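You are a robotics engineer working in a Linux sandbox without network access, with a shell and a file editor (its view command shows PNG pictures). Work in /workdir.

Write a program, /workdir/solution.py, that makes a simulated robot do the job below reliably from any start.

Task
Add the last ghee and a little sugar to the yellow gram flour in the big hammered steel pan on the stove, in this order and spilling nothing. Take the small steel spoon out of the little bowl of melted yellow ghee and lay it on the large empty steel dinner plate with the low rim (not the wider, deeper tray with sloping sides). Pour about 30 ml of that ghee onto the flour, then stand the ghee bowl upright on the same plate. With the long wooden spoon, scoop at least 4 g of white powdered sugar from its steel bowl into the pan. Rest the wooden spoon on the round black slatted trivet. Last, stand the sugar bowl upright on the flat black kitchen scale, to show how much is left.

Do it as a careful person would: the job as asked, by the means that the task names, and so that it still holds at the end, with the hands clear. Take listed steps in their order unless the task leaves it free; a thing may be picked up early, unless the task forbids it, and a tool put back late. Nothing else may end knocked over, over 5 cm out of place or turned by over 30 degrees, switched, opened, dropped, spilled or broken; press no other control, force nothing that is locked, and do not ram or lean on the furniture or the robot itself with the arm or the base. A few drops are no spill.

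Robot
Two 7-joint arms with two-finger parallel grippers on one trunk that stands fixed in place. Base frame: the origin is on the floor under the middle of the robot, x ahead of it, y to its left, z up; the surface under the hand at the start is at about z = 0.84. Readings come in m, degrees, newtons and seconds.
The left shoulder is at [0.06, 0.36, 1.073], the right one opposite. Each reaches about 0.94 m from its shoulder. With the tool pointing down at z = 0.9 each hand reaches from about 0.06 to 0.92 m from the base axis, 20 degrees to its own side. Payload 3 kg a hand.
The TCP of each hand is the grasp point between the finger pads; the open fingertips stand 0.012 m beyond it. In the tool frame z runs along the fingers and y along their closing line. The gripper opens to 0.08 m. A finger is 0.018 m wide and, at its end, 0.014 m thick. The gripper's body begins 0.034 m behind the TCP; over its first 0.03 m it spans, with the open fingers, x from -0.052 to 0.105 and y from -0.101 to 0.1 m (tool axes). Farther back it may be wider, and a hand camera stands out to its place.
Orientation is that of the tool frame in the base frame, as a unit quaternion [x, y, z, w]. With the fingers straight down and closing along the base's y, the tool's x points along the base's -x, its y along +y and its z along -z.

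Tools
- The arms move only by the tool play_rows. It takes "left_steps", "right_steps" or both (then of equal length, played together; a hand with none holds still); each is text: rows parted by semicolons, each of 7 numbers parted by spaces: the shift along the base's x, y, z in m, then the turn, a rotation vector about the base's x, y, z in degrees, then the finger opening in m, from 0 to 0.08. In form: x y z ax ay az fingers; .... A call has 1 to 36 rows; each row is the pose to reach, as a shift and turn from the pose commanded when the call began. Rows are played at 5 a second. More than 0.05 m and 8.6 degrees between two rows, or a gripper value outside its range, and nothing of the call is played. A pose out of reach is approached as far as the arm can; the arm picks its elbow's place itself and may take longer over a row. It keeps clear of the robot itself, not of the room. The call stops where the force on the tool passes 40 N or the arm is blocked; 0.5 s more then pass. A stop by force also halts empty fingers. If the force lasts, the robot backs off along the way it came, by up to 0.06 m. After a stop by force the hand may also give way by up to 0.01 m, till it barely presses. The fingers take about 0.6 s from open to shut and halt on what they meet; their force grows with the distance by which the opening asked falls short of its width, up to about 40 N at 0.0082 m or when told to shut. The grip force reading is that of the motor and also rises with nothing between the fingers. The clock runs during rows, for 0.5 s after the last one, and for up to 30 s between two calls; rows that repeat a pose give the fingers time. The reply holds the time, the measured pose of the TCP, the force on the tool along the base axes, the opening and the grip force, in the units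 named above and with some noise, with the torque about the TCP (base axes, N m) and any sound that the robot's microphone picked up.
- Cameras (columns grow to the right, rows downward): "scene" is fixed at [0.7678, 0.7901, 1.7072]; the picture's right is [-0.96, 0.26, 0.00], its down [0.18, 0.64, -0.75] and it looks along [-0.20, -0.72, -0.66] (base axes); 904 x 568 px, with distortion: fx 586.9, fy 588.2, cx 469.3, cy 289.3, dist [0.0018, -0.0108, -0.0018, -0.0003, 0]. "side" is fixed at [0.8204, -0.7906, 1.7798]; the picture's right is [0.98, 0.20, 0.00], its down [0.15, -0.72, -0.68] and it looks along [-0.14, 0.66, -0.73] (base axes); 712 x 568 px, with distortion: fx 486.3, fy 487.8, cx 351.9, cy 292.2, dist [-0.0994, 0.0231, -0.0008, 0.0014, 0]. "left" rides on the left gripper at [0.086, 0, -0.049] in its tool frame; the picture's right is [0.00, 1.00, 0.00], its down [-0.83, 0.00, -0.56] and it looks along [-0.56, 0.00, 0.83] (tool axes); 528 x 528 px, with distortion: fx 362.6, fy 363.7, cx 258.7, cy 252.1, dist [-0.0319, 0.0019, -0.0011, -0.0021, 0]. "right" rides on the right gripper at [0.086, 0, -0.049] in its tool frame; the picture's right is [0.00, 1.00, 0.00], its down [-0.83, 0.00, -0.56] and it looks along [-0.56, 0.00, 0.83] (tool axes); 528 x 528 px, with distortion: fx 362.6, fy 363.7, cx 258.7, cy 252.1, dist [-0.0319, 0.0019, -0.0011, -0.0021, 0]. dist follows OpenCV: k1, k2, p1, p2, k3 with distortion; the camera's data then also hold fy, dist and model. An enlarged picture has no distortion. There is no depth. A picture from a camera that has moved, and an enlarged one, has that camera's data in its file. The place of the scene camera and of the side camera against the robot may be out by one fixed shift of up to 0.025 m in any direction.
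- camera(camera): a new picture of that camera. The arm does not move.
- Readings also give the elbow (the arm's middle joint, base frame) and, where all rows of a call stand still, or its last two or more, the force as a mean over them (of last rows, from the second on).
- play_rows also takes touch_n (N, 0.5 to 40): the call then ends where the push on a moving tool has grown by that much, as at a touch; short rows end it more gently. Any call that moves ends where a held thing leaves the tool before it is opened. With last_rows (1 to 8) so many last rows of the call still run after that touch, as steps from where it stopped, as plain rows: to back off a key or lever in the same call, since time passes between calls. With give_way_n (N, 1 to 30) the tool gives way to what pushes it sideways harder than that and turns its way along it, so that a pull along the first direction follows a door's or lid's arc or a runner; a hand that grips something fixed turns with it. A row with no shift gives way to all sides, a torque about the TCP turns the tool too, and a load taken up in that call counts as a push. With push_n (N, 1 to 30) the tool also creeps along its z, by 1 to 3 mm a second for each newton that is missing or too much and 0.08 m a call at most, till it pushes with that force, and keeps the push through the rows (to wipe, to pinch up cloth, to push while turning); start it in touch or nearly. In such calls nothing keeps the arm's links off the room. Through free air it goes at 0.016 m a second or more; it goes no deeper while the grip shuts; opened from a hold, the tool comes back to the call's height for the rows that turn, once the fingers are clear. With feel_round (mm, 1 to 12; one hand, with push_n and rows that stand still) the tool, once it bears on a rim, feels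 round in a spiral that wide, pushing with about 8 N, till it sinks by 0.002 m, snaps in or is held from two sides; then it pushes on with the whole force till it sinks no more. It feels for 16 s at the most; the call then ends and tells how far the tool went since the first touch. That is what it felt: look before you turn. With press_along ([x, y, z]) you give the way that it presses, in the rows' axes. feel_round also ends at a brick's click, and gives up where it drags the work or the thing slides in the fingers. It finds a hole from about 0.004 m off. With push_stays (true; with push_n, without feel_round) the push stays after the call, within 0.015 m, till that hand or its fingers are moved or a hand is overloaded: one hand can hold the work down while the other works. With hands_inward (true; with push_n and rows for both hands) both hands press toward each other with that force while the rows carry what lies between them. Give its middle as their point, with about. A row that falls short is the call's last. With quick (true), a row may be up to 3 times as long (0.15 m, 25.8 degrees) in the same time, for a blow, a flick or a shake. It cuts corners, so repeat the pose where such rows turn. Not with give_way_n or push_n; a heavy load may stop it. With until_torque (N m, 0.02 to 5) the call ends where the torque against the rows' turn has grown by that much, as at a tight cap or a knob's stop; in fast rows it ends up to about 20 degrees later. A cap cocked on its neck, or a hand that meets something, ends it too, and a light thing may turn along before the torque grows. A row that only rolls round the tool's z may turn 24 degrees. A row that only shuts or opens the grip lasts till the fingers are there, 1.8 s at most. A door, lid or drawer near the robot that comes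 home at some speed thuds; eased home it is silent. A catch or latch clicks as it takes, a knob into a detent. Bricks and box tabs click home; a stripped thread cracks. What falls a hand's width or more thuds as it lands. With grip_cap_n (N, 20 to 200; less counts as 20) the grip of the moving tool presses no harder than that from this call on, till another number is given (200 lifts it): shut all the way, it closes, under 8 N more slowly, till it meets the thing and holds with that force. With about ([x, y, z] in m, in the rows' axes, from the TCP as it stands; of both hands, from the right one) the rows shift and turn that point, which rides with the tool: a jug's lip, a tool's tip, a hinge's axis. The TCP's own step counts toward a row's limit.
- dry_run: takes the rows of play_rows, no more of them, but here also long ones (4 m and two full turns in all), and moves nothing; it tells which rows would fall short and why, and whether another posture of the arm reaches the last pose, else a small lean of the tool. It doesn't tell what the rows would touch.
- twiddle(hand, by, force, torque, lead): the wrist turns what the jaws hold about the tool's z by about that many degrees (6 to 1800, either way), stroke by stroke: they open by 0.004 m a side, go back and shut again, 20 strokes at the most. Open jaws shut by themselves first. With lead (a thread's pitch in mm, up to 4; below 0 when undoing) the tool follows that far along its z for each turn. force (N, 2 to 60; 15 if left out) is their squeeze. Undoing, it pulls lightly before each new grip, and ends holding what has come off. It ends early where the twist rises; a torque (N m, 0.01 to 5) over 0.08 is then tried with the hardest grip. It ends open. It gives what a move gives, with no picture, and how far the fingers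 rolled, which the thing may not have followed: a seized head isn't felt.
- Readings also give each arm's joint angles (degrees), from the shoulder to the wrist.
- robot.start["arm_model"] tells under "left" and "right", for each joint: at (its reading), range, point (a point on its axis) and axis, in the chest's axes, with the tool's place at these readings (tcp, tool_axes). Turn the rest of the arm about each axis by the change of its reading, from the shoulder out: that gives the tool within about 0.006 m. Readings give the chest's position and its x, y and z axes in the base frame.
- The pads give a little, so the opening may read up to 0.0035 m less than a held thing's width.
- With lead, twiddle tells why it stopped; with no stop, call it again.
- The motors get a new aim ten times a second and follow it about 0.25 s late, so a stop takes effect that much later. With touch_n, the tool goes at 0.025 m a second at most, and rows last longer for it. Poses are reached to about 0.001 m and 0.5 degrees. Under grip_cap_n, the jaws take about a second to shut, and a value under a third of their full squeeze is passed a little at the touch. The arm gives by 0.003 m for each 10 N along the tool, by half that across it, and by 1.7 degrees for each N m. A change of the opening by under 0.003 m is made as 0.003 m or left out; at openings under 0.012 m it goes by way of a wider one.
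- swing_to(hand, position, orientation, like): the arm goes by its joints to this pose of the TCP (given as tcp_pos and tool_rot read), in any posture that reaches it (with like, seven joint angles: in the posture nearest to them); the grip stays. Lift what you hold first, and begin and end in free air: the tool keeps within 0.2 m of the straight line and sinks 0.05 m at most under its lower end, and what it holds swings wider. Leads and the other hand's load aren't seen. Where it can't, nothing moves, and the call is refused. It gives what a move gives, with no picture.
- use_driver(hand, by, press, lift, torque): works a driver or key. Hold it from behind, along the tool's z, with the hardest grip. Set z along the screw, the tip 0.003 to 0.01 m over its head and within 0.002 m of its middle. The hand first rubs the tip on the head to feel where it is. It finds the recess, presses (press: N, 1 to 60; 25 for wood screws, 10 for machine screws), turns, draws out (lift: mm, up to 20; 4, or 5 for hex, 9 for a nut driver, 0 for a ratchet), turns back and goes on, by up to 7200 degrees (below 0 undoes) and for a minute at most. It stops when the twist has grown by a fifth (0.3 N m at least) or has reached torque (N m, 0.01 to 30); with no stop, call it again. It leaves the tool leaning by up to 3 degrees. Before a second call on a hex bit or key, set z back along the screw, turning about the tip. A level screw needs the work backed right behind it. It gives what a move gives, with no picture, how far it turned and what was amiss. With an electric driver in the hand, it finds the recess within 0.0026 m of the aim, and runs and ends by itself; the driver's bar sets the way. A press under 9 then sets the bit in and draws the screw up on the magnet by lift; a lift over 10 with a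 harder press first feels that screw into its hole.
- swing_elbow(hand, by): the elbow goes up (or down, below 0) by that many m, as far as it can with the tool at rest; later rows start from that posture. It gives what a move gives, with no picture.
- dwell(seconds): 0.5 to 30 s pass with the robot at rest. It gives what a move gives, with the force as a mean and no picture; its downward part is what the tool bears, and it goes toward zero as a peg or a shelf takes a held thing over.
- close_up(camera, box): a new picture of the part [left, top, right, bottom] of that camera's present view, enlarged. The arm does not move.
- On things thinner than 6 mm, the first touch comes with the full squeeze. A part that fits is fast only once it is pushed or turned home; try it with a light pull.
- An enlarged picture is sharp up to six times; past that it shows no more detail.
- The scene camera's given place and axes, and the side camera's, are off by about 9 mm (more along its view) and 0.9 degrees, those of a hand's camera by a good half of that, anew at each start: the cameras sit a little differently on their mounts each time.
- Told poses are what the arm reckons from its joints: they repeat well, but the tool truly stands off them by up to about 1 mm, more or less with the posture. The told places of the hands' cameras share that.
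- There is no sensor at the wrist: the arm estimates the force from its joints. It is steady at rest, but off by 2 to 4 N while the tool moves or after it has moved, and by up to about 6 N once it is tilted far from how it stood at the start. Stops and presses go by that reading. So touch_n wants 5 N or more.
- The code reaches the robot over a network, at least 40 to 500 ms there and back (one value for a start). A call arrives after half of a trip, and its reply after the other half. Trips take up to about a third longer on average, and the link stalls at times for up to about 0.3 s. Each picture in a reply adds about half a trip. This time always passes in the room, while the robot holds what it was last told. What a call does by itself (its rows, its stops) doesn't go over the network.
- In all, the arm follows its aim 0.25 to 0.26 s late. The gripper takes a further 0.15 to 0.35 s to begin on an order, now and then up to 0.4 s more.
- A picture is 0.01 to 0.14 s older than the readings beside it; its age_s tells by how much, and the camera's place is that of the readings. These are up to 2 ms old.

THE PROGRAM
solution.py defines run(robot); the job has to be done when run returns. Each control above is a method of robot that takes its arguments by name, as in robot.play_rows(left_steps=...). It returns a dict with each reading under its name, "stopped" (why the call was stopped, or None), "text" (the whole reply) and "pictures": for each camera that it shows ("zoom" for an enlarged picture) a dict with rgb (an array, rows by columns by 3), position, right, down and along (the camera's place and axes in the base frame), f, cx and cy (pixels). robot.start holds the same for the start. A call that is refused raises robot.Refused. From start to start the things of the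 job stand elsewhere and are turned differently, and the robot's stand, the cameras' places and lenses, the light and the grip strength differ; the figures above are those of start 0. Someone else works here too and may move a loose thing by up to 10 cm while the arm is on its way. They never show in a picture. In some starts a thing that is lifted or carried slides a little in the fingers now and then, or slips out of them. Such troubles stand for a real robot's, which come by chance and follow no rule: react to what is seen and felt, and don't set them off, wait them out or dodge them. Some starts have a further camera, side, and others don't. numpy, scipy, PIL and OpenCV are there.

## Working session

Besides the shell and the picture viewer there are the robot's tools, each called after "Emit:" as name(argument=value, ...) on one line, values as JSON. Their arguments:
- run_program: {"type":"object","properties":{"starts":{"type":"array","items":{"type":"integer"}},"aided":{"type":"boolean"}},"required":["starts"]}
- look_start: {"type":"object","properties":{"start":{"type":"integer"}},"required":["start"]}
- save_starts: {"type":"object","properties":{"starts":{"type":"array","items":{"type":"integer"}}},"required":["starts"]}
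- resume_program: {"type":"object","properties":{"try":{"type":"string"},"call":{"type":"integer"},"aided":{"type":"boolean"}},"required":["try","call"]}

Start 0 reads:
clock: 0.0
left_tcp_pos: [0.4506, 0.1797, 1.3466]
left_tool_rot: [0.0, 1.0, 0.0, 0.0]
left_contact_force: [0.0, 0.0, 0.0]
left_ft_torque: [0.0, 0.0, 0.0]
left_finger_gap: 0.0799
left_gripper_force: 0.0
left_joint angles: [10.9, -18.4, 10.6, 96.9, 3.4, 101.2, 21.6]
left_elbow: [0.035, 0.3488, 1.398]
right_tcp_pos: [0.5023, -0.1666, 1.3578]
right_tool_rot: [0.001, 1.0, 0.0, -0.001]
right_contact_force: [0.0, 0.0, 0.0]
right_ft_torque: [0.0, 0.0, 0.0]
right_finger_gap: 0.0799
right_gripper_force: 0.1
right_joint angles: [18.4, -7.6, 4.6, 84.4, 0.7, 103.2, 23.2]
right_elbow: [0.0949, -0.3409, 1.3968]
chest position: [0.0002, -0.0, 1.0728]
chest axes: [[1.0, -0.0002, 0.0], [0.0002, 1.0, 0.0], [0.0, 0.0, 1.0]]
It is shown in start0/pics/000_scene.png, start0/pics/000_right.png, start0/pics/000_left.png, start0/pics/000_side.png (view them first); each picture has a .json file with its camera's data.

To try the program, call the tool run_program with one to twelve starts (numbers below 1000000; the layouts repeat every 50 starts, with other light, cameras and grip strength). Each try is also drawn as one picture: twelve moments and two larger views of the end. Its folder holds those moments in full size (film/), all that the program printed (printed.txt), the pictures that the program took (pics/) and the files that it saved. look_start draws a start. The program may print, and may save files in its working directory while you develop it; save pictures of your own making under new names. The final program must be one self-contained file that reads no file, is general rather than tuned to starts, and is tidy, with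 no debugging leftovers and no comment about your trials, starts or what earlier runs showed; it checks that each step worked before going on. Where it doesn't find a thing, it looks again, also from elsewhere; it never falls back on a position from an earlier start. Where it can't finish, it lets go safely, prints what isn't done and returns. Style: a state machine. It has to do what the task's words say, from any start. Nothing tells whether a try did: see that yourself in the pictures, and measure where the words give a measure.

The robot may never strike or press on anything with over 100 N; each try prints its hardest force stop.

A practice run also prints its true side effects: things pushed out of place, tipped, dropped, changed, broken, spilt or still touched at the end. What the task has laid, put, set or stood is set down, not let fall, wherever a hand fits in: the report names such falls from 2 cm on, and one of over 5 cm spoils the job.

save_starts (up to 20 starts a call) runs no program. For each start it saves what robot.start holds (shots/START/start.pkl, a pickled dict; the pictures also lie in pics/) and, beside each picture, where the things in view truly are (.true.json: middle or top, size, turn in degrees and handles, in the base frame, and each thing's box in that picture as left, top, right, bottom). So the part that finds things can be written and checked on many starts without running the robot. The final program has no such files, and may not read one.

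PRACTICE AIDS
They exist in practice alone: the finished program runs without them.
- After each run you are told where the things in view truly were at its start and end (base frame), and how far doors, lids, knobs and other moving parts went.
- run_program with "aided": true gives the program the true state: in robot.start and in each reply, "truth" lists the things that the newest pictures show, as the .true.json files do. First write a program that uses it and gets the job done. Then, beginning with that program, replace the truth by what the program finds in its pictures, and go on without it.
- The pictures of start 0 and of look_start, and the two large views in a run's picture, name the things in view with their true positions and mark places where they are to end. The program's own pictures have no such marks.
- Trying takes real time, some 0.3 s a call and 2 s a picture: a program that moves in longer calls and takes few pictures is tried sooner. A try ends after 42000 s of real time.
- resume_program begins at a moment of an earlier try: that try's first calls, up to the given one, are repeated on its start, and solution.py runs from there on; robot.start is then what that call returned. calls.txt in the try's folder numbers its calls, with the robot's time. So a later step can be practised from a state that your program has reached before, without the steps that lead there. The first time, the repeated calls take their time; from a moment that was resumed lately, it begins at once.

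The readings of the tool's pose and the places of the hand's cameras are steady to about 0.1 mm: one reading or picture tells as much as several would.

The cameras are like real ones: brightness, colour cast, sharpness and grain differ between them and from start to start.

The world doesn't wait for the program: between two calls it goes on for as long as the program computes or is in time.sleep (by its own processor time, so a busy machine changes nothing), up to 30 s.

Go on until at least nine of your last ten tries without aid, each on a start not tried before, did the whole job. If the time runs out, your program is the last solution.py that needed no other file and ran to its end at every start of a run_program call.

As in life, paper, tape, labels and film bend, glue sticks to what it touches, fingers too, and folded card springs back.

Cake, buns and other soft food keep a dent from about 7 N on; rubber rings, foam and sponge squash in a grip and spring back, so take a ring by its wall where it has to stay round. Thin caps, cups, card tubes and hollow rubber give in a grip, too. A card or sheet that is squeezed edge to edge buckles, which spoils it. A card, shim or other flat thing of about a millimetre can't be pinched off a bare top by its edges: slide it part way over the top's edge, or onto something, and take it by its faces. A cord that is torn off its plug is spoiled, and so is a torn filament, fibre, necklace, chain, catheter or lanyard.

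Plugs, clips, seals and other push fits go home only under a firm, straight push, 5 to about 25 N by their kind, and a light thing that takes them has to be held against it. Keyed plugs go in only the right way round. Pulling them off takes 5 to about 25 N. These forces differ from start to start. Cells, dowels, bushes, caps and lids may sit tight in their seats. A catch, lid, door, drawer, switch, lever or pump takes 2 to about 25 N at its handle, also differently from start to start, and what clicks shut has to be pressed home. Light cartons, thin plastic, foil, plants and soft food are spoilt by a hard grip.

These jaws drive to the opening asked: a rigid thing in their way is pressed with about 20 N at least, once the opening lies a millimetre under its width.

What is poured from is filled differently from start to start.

```bash
cd /workdir; ls -laR . | head -50; cat start0/pics/*.json; nproc; free -g; python3 -c "import numpy, scipy, cv2, PIL; print(numpy.__version__, scipy.__version__, cv2.__version__, PIL.__version__)"; python3 --version; pip list 2>/dev/null
```

```text
.:
total 16
drwxr-xr-x  4 agent agent 4096 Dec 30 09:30 .
drwxr-xr-x 22 root  root  4096 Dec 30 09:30 ..
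drwxr-xr-x  2 agent agent 4096 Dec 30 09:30 pics
drwxr-xr-x  3 agent agent 4096 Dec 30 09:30 start0

./pics:
total 8
drwxr-xr-x 2 agent agent 4096 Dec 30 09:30 .
drwxr-xr-x 4 agent agent 4096 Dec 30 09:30 ..

./start0:
total 12
drwxr-xr-x 3 agent agent 4096 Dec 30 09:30 .
drwxr-xr-x 4 agent agent 4096 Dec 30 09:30 ..
drwxr-xr-x 2 agent agent 4096 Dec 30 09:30 pics

./start0/pics:
total 2180
drwxr-xr-x 2 agent agent   4096 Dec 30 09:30 .
drwxr-xr-x 3 agent agent   4096 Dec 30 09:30 ..
-rw-r--r-- 1 agent agent    276 Jan  1  1970 000_left.json
-rw-r--r-- 1 agent agent 379799 Jan  1  1970 000_left.png
-rw-r--r-- 1 agent agent    275 Jan  1  1970 000_right.json
-rw-r--r-- 1 agent agent 438220 Jan  1  1970 000_right.png
-rw-r--r-- 1 agent agent    278 Jan  1  1970 000_scene.json
-rw-r--r-- 1 agent agent 817487 Jan  1  1970 000_scene.png
-rw-r--r-- 1 agent agent    276 Jan  1  1970 000_side.json
-rw-r--r-- 1 agent agent 565999 Jan  1  1970 000_side.png
{"position": [0.3635, 0.1794, 1.395], "right": [-0.0003, 1.0, -0.0008], "down": [0.8273, 0.0007, 0.5616], "along": [0.5616, -0.0005, -0.8273], "f": 362.6, "cx": 258.7, "cy": 252.1, "fy": 363.7, "dist": [-0.0319, 0.0019, -0.0011, -0.0021, 0], "model": "radial", "age_s": 0.035}{"position": [0.4163, -0.1671, 1.408], "right": [0.0004, 1.0, -0.001], "down": [0.8278, 0.0002, 0.5609], "along": [0.5609, -0.0011, -0.8278], "f": 362.6, "cx": 258.7, "cy": 252.1, "fy": 363.7, "dist": [-0.0319, 0.0019, -0.0011, -0.0021, 0], "model": "radial", "age_s": 0.032}{"position": [0.7678, 0.7901, 1.7072], "right": [-0.9645, 0.2639, 0.0], "down": [0.1753, 0.6405, -0.7477], "along": [-0.1973, -0.7211, -0.6641], "f": 586.9, "cx": 469.3, "cy": 289.3, "fy": 588.2, "dist": [0.0018, -0.0108, -0.0018, -0.0003, 0], "model": "radial", "age_s": 0.031}{"position":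 [0.8204, -0.7906, 1.7798], "right": [0.9788, 0.2047, 0.0], "down": [0.1504, -0.7194, -0.6781], "along": [-0.1388, 0.6637, -0.735], "f": 486.3, "cx": 351.9, "cy": 292.2, "fy": 487.8, "dist": [-0.0994, 0.0231, -0.0008, 0.0014, 0], "model": "radial", "age_s": 0.013}2
               total        used        free      shared  buff/cache   available
Mem:               3           0           3           0           0           3
Swap:              0           0           0
2.3.5 1.16.1 4.12.0 12.3.0
Python 3.13.15
```

View /workdir/start0/pics/000_scene.png

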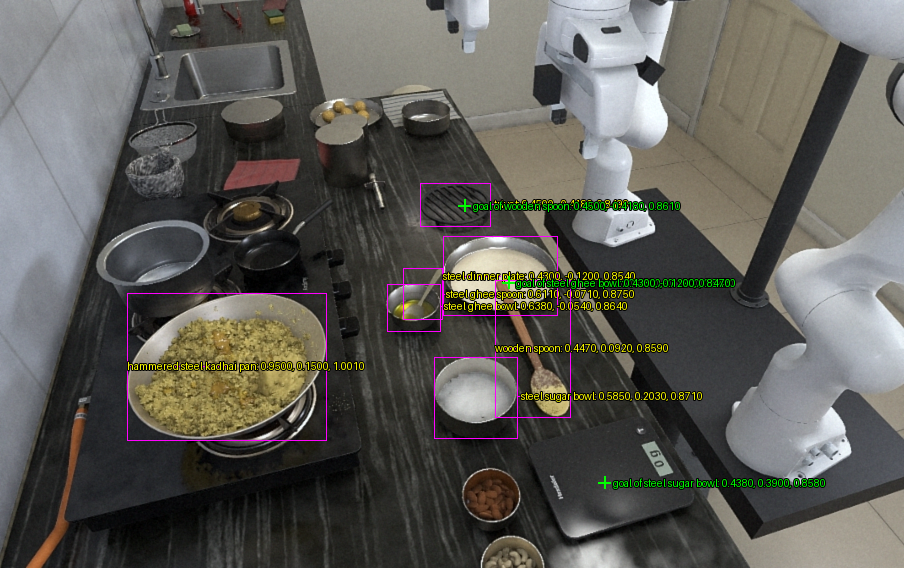

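View /workdir/start0/pics/000_side.png

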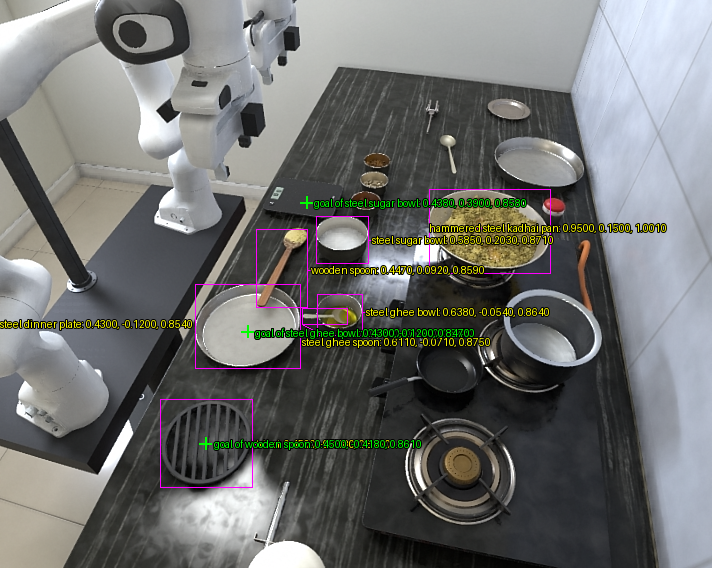

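View /workdir/start0/pics/000_left.png

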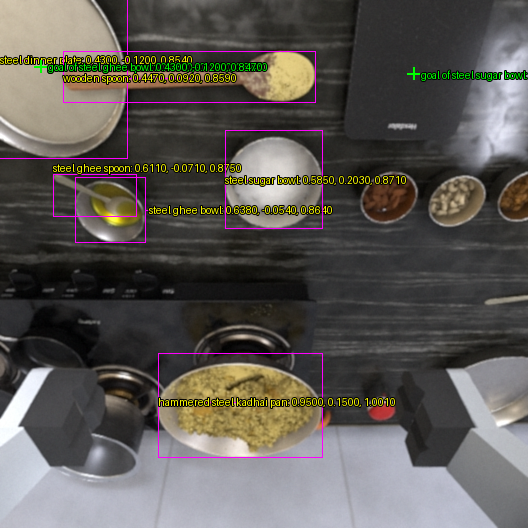

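View /workdir/start0/pics/000_right.png

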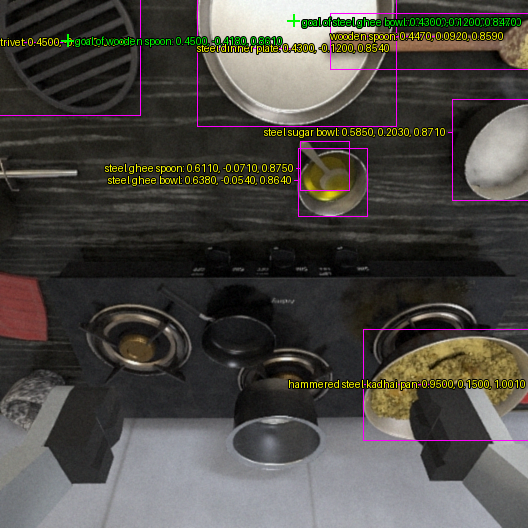

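Emit:
save_starts(starts=[0,1,2,3,4,5,6,7,8,9,10,11,12,13,14,15,16,17,18,19])

```text
shots/0: start.pkl, pics/000_scene.true.json, pics/000_right.true.json, pics/000_left.true.json, pics/000_side.true.json
shots/1: start.pkl, pics/000_scene.true.json, pics/000_right.true.json, pics/000_left.true.json, pics/000_side.true.json
shots/2: start.pkl, pics/000_scene.true.json, pics/000_right.true.json, pics/000_left.true.json, pics/000_side.true.json
shots/3: start.pkl, pics/000_scene.true.json, pics/000_right.true.json, pics/000_left.true.json, pics/000_side.true.json
shots/4: start.pkl, pics/000_scene.true.json, pics/000_right.true.json, pics/000_left.true.json, pics/000_side.true.json
shots/5: start.pkl, pics/000_scene.true.json, pics/000_right.true.json, pics/000_left.true.json, pics/000_side.true.json
shots/6: start.pkl, pics/000_scene.true.json, pics/000_right.true.json, pics/000_left.true.json, pics/000_side.true.json
shots/7: start.pkl, pics/000_scene.true.json, pics/000_right.true.json, pics/000_left.true.json, pics/000_side.true.json
shots/8: start.pkl, pics/000_scene.true.json, pics/000_right.true.json, pics/000_left.true.json, pics/000_side.true.json
shots/9: start.pkl, pics/000_scene.true.json, pics/000_right.true.json, pics/000_left.true.json, pics/000_side.true.json
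shots/10: start.pkl, pics/000_scene.true.json, pics/000_right.true.json, pics/000_left.true.json, pics/000_side.true.json
shots/11: start.pkl, pics/000_scene.true.json, pics/000_right.true.json, pics/000_left.true.json, pics/000_side.true.json
shots/12: start.pkl, pics/000_scene.true.json, pics/000_right.true.json, pics/000_left.true.json, pics/000_side.true.json
shots/13: start.pkl, pics/000_scene.true.json, pics/000_right.true.json, pics/000_left.true.json, pics/000_side.true.json
shots/14: start.pkl, pics/000_scene.true.json, pics/000_right.true.json, pics/000_left.true.json, pics/000_side.true.json
shots/15: start.pkl, pics/000_scene.true.json, pics/000_right.true.json, pics/000_left.true.json, pics/000_side.true.json
shots/16: start.pkl, pics/000_scene.true.json, pics/000_right.true.json, pics/000_left.true.json, pics/000_side.true.json
shots/17: start.pkl, pics/000_scene.true.json, pics/000_right.true.json, pics/000_left.true.json, pics/000_side.true.json
shots/18: start.pkl, pics/000_scene.true.json, pics/000_right.true.json, pics/000_left.true.json, pics/000_side.true.json
shots/19: start.pkl, pics/000_scene.true.json, pics/000_right.true.json, pics/000_left.true.json, pics/000_side.true.json
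```

```bash
cd /workdir; ls -R shots/0; cat shots/0/pics/000_scene.true.json; echo; python3 -c "
import pickle
s=pickle.load(open('shots/0/start.pkl','rb'))
for k,v in s.items():
    if k=='pictures':
        for c,p in v.items(): print(c,{a:(b.shape if a=='rgb' else b) for a,b in p.items()})
    else: print(k,':',v)
"
```

```text
shots/0:
pics
start.pkl

shots/0/pics:
000_left.json
000_left.png
000_left.true.json
000_right.json
000_right.png
000_right.true.json
000_scene.json
000_scene.png
000_scene.true.json
000_side.json
000_side.png
000_side.true.json
{"time_s": 0.0, "things": [{"name": "steel ghee spoon", "centre": [0.611, -0.071, 0.875], "size": [0.141, 0.047, 0.01], "yaw": -140.0, "tilt": 29, "foot_top_z": [0.836, 0.914], "box": [403, 268, 442, 319]}, {"name": "steel dinner plate", "centre": [0.43, -0.12, 0.854], "size": [0.246, 0.242, 0.027], "yaw": -90.0, "tilt": 0, "foot_top_z": [0.84, 0.867], "box": [443, 236, 557, 315]}, {"name": "steel ghee bowl", "centre": [0.638, -0.054, 0.864], "size": [0.106, 0.103, 0.048], "yaw": -90.0, "tilt": 0, "foot_top_z": [0.84, 0.888], "box": [387, 284, 440, 331]}, {"name": "hammered steel kadhai pan", "centre": [0.95, 0.15, 1.001], "size": [0.28, 0.28, 0.08], "yaw": -90.0, "tilt": 0, "foot_top_z": [0.961, 1.041], "box": [127, 293, 326, 440]}, {"name": "wooden spoon", "centre": [0.447, 0.092, 0.859], "size": [0.332, 0.062, 0.012], "yaw": -90.0, "tilt": 6, "foot_top_z": [0.836, 0.882], "box": [495, 280, 570, 417]}, {"name": "steel sugar bowl", "centre": [0.585, 0.203, 0.871], "size": [0.14, 0.136, 0.062], "yaw": 165.0, "tilt": 0, "foot_top_z": [0.84, 0.902], "box": [434, 357, 517, 438]}, {"name": "trivet", "centre": [0.45, -0.418, 0.849], "size": [0.18, 0.18, 0.018], "yaw": 109.0, "tilt": 0, "foot_top_z": [0.84, 0.858], "box": [420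, 183, 490, 226]}, {"name": "kitchen scale pan", "top": [0.438, 0.39, 0.858], "size": [0.146, 0.14], "yaw": -90.0}]}
stopped : None
text : clock: 0.0
left_tcp_pos: [0.4506, 0.1797, 1.3466]
left_tool_rot: [0.0, 1.0, 0.0, 0.0]
left_contact_force: [0.0, 0.0, 0.0]
left_ft_torque: [0.0, 0.0, 0.0]
left_finger_gap: 0.0799
left_gripper_force: 0.0
left_joint angles: [10.9, -18.4, 10.6, 96.9, 3.4, 101.2, 21.6]
left_elbow: [0.035, 0.3488, 1.398]
right_tcp_pos: [0.5023, -0.1666, 1.3578]
right_tool_rot: [0.001, 1.0, 0.0, -0.001]
right_contact_force: [0.0, 0.0, 0.0]
right_ft_torque: [0.0, 0.0, 0.0]
right_finger_gap: 0.0799
right_gripper_force: 0.1
right_joint angles: [18.4, -7.6, 4.6, 84.4, 0.7, 103.2, 23.2]
right_elbow: [0.0949, -0.3409, 1.3968]
chest position: [0.0002, -0.0, 1.0728]
chest axes: [[1.0, -0.0002, 0.0], [0.0002, 1.0, 0.0], [0.0, 0.0, 1.0]]
clock : 0.0
left_tcp_pos : [0.4506, 0.1797, 1.3466]
left_tool_rot : [0.0, 1.0, 0.0, 0.0]
left_contact_force : [0.0, 0.0, 0.0]
left_ft_torque : [0.0, 0.0, 0.0]
left_finger_gap : 0.0799
left_gripper_force : 0.0
left_joint angles : [10.9, -18.4, 10.6, 96.9, 3.4, 101.2, 21.6]
left_elbow : [0.035, 0.3488, 1.398]
right_tcp_pos : [0.5023, -0.1666, 1.3578]
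right_tool_rot : [0.001, 1.0, 0.0, -0.001]
right_contact_force : [0.0, 0.0, 0.0]
right_ft_torque : [0.0, 0.0, 0.0]
right_finger_gap : 0.0799
right_gripper_force : 0.1
right_joint angles : [18.4, -7.6, 4.6, 84.4, 0.7, 103.2, 23.2]
right_elbow : [0.0949, -0.3409, 1.3968]
chest position : [0.0002, -0.0, 1.0728]
chest axes : [[1.0, -0.0002, 0.0], [0.0002, 1.0, 0.0], [0.0, 0.0, 1.0]]
scene {'position': array([0.7678, 0.7901, 1.7072]), 'right': array([-0.9645,  0.2639,  0.    ]), 'down': array([ 0.1753,  0.6405, -0.7477]), 'along': array([-0.1973, -0.7211, -0.6641]), 'f': 586.9, 'cx': 469.3, 'cy': 289.3, 'fy': 588.2, 'dist': array([ 0.0018, -0.0108, -0.0018, -0.0003,  0.    ]), 'model': 'radial', 'age_s': 0.031, 'rgb': (568, 904, 3)}
right {'position': array([ 0.4163, -0.1671,  1.408 ]), 'right': array([ 4.e-04,  1.e+00, -1.e-03]), 'down': array([8.278e-01, 2.000e-04, 5.609e-01]), 'along': array([ 0.5609, -0.0011, -0.8278]), 'f': 362.6, 'cx': 258.7, 'cy': 252.1, 'fy': 363.7, 'dist': array([-0.0319,  0.0019, -0.0011, -0.0021,  0.    ]), 'model': 'radial', 'age_s': 0.032, 'rgb': (528, 528, 3)}
left {'position': array([0.3635, 0.1794, 1.395 ]), 'right': array([-3.e-04,  1.e+00, -8.e-04]), 'down': array([8.273e-01, 7.000e-04, 5.616e-01]), 'along': array([ 5.616e-01, -5.000e-04, -8.273e-01]), 'f': 362.6, 'cx': 258.7, 'cy': 252.1, 'fy': 363.7, 'dist': array([-0.0319,  0.0019, -0.0011, -0.0021,  0.    ]), 'model': 'radial', 'age_s': 0.035, 'rgb': (528, 528, 3)}
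side {'position': array([ 0.8204, -0.7906,  1.7798]), 'right': array([0.9788, 0.2047, 0.    ]), 'down': array([ 0.1504, -0.7194, -0.6781]), 'along': array([-0.1388,  0.6637, -0.735 ]), 'f': 486.3, 'cx': 351.9, 'cy': 292.2, 'fy': 487.8, 'dist': array([-0.0994,  0.0231, -0.0008,  0.0014,  0.    ]), 'model': 'radial', 'age_s': 0.013, 'rgb': (568, 712, 3)}
arm_model : {'left': {'at': [10.86, -18.36, 10.61, 96.89, 3.38, 101.16, 21.57], 'range': [[-164.0, 164.0], [-99.0, 99.0], [-164.0, 164.0], [6.0, 174.0], [-164.0, 164.0], [-33.0, 179.0], [-209.0, 119.0]], 'point': [[0.06, 0.36, 0.0], [0.06, 0.36, 0.0], [-0.0378, 0.3787, 0.2999], [0.035, 0.3493, 0.3255], [0.3686, 0.212, 0.4806], [0.3686, 0.212, 0.4806], [0.4505, 0.1797, 0.3736]], 'axis': [[0.0, 0.0, -1.0], [0.1884, 0.9821, 0.0], [0.3094, -0.0593, -0.9491], [0.3567, 0.9324, 0.058], [-0.9122, 0.361, -0.1936], [0.368, 0.9298, 0.0002], [-0.0002, -0.0001, 1.0]], 'slides': [False, False, False, False, False, False, False], 'tcp': [0.4505, 0.1797, 0.2736], 'tool_axes': [[-1.0, 0.0003, -0.0002], [0.0003, 1.0, 0.0001], [0.0002, 0.0001, -1.0]]}, 'right': {'at': [18.43, -7.63, 4.58, 84.43, 0.66, 103.23, 23.18], 'range': [[-164.0, 164.0], [-99.0, 99.0], [-164.0, 164.0], [6.0, 174.0], [-164.0, 164.0], [-33.0, 179.0], [-209.0, 119.0]], 'point': [[0.06, -0.36, 0.0], [0.06, -0.36, 0.0], [0.0202, -0.3733, 0.3132], [0.0954, -0.3412, 0.3241], [0.4217, -0.201, 0.492], [0.4217, -0.201, 0.492], [0.5025, -0.1665, 0.3849]], 'axis': [[0.0, 0.0, 1.0], [-0.3161, 0.9487, 0.0], [-0.126, -0.042, 0.9911], [-0.3902, 0.9207, -0.0106], [0.8955, 0.3822, 0.228], [-0.3926, 0.9197, 0.0006], [-0.0011, 0.0002, -1.0]], 'slides': [False, False, False, False, False, False, False], 'tcp': [0.5024, -0.1665, 0.2849], 'tool_axes': [[-1.0, 0.0011, 0.0011], [0.0011, 1.0, 0.0002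], [-0.0011, 0.0002, -1.0]]}}
```

Emit:
save_starts(starts=[20,21,22,23,24,25,26,27,28,29,30,31,32,33,34,35,36,37,38,39])

```text
shots/20: start.pkl, pics/000_scene.true.json, pics/000_right.true.json, pics/000_left.true.json, pics/000_side.true.json
shots/21: start.pkl, pics/000_scene.true.json, pics/000_right.true.json, pics/000_left.true.json, pics/000_side.true.json
shots/22: start.pkl, pics/000_scene.true.json, pics/000_right.true.json, pics/000_left.true.json, pics/000_side.true.json
shots/23: start.pkl, pics/000_scene.true.json, pics/000_right.true.json, pics/000_left.true.json, pics/000_side.true.json
shots/24: start.pkl, pics/000_scene.true.json, pics/000_right.true.json, pics/000_left.true.json, pics/000_side.true.json
shots/25: start.pkl, pics/000_scene.true.json, pics/000_right.true.json, pics/000_left.true.json, pics/000_side.true.json
shots/26: start.pkl, pics/000_scene.true.json, pics/000_right.true.json, pics/000_left.true.json, pics/000_side.true.json
shots/27: start.pkl, pics/000_scene.true.json, pics/000_right.true.json, pics/000_left.true.json, pics/000_side.true.json
shots/28: start.pkl, pics/000_scene.true.json, pics/000_right.true.json, pics/000_left.true.json, pics/000_side.true.json
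shots/29: start.pkl, pics/000_scene.true.json, pics/000_right.true.json, pics/000_left.true.json, pics/000_side.true.json
shots/30: start.pkl, pics/000_scene.true.json, pics/000_right.true.json, pics/000_left.true.json, pics/000_side.true.json
shots/31: start.pkl, pics/000_scene.true.json, pics/000_right.true.json, pics/000_left.true.json, pics/000_side.true.json
shots/32: start.pkl, pics/000_scene.true.json, pics/000_right.true.json, pics/000_left.true.json, pics/000_side.true.json
shots/33: start.pkl, pics/000_scene.true.json, pics/000_right.true.json, pics/000_left.true.json, pics/000_side.true.json
shots/34: start.pkl, pics/000_scene.true.json, pics/000_right.true.json, pics/000_left.true.json, pics/000_side.true.json
shots/35: start.pkl, pics/000_scene.true.json, pics/000_right.true.json, pics/000_left.true.json, pics/000_side.true.json
shots/36: start.pkl, pics/000_scene.true.json, pics/000_right.true.json, pics/000_left.true.json, pics/000_side.true.json
shots/37: start.pkl, pics/000_scene.true.json, pics/000_right.true.json, pics/000_left.true.json, pics/000_side.true.json
shots/38: start.pkl, pics/000_scene.true.json, pics/000_right.true.json, pics/000_left.true.json, pics/000_side.true.json
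shots/39: start.pkl, pics/000_scene.true.json, pics/000_right.true.json, pics/000_left.true.json, pics/000_side.true.json
```

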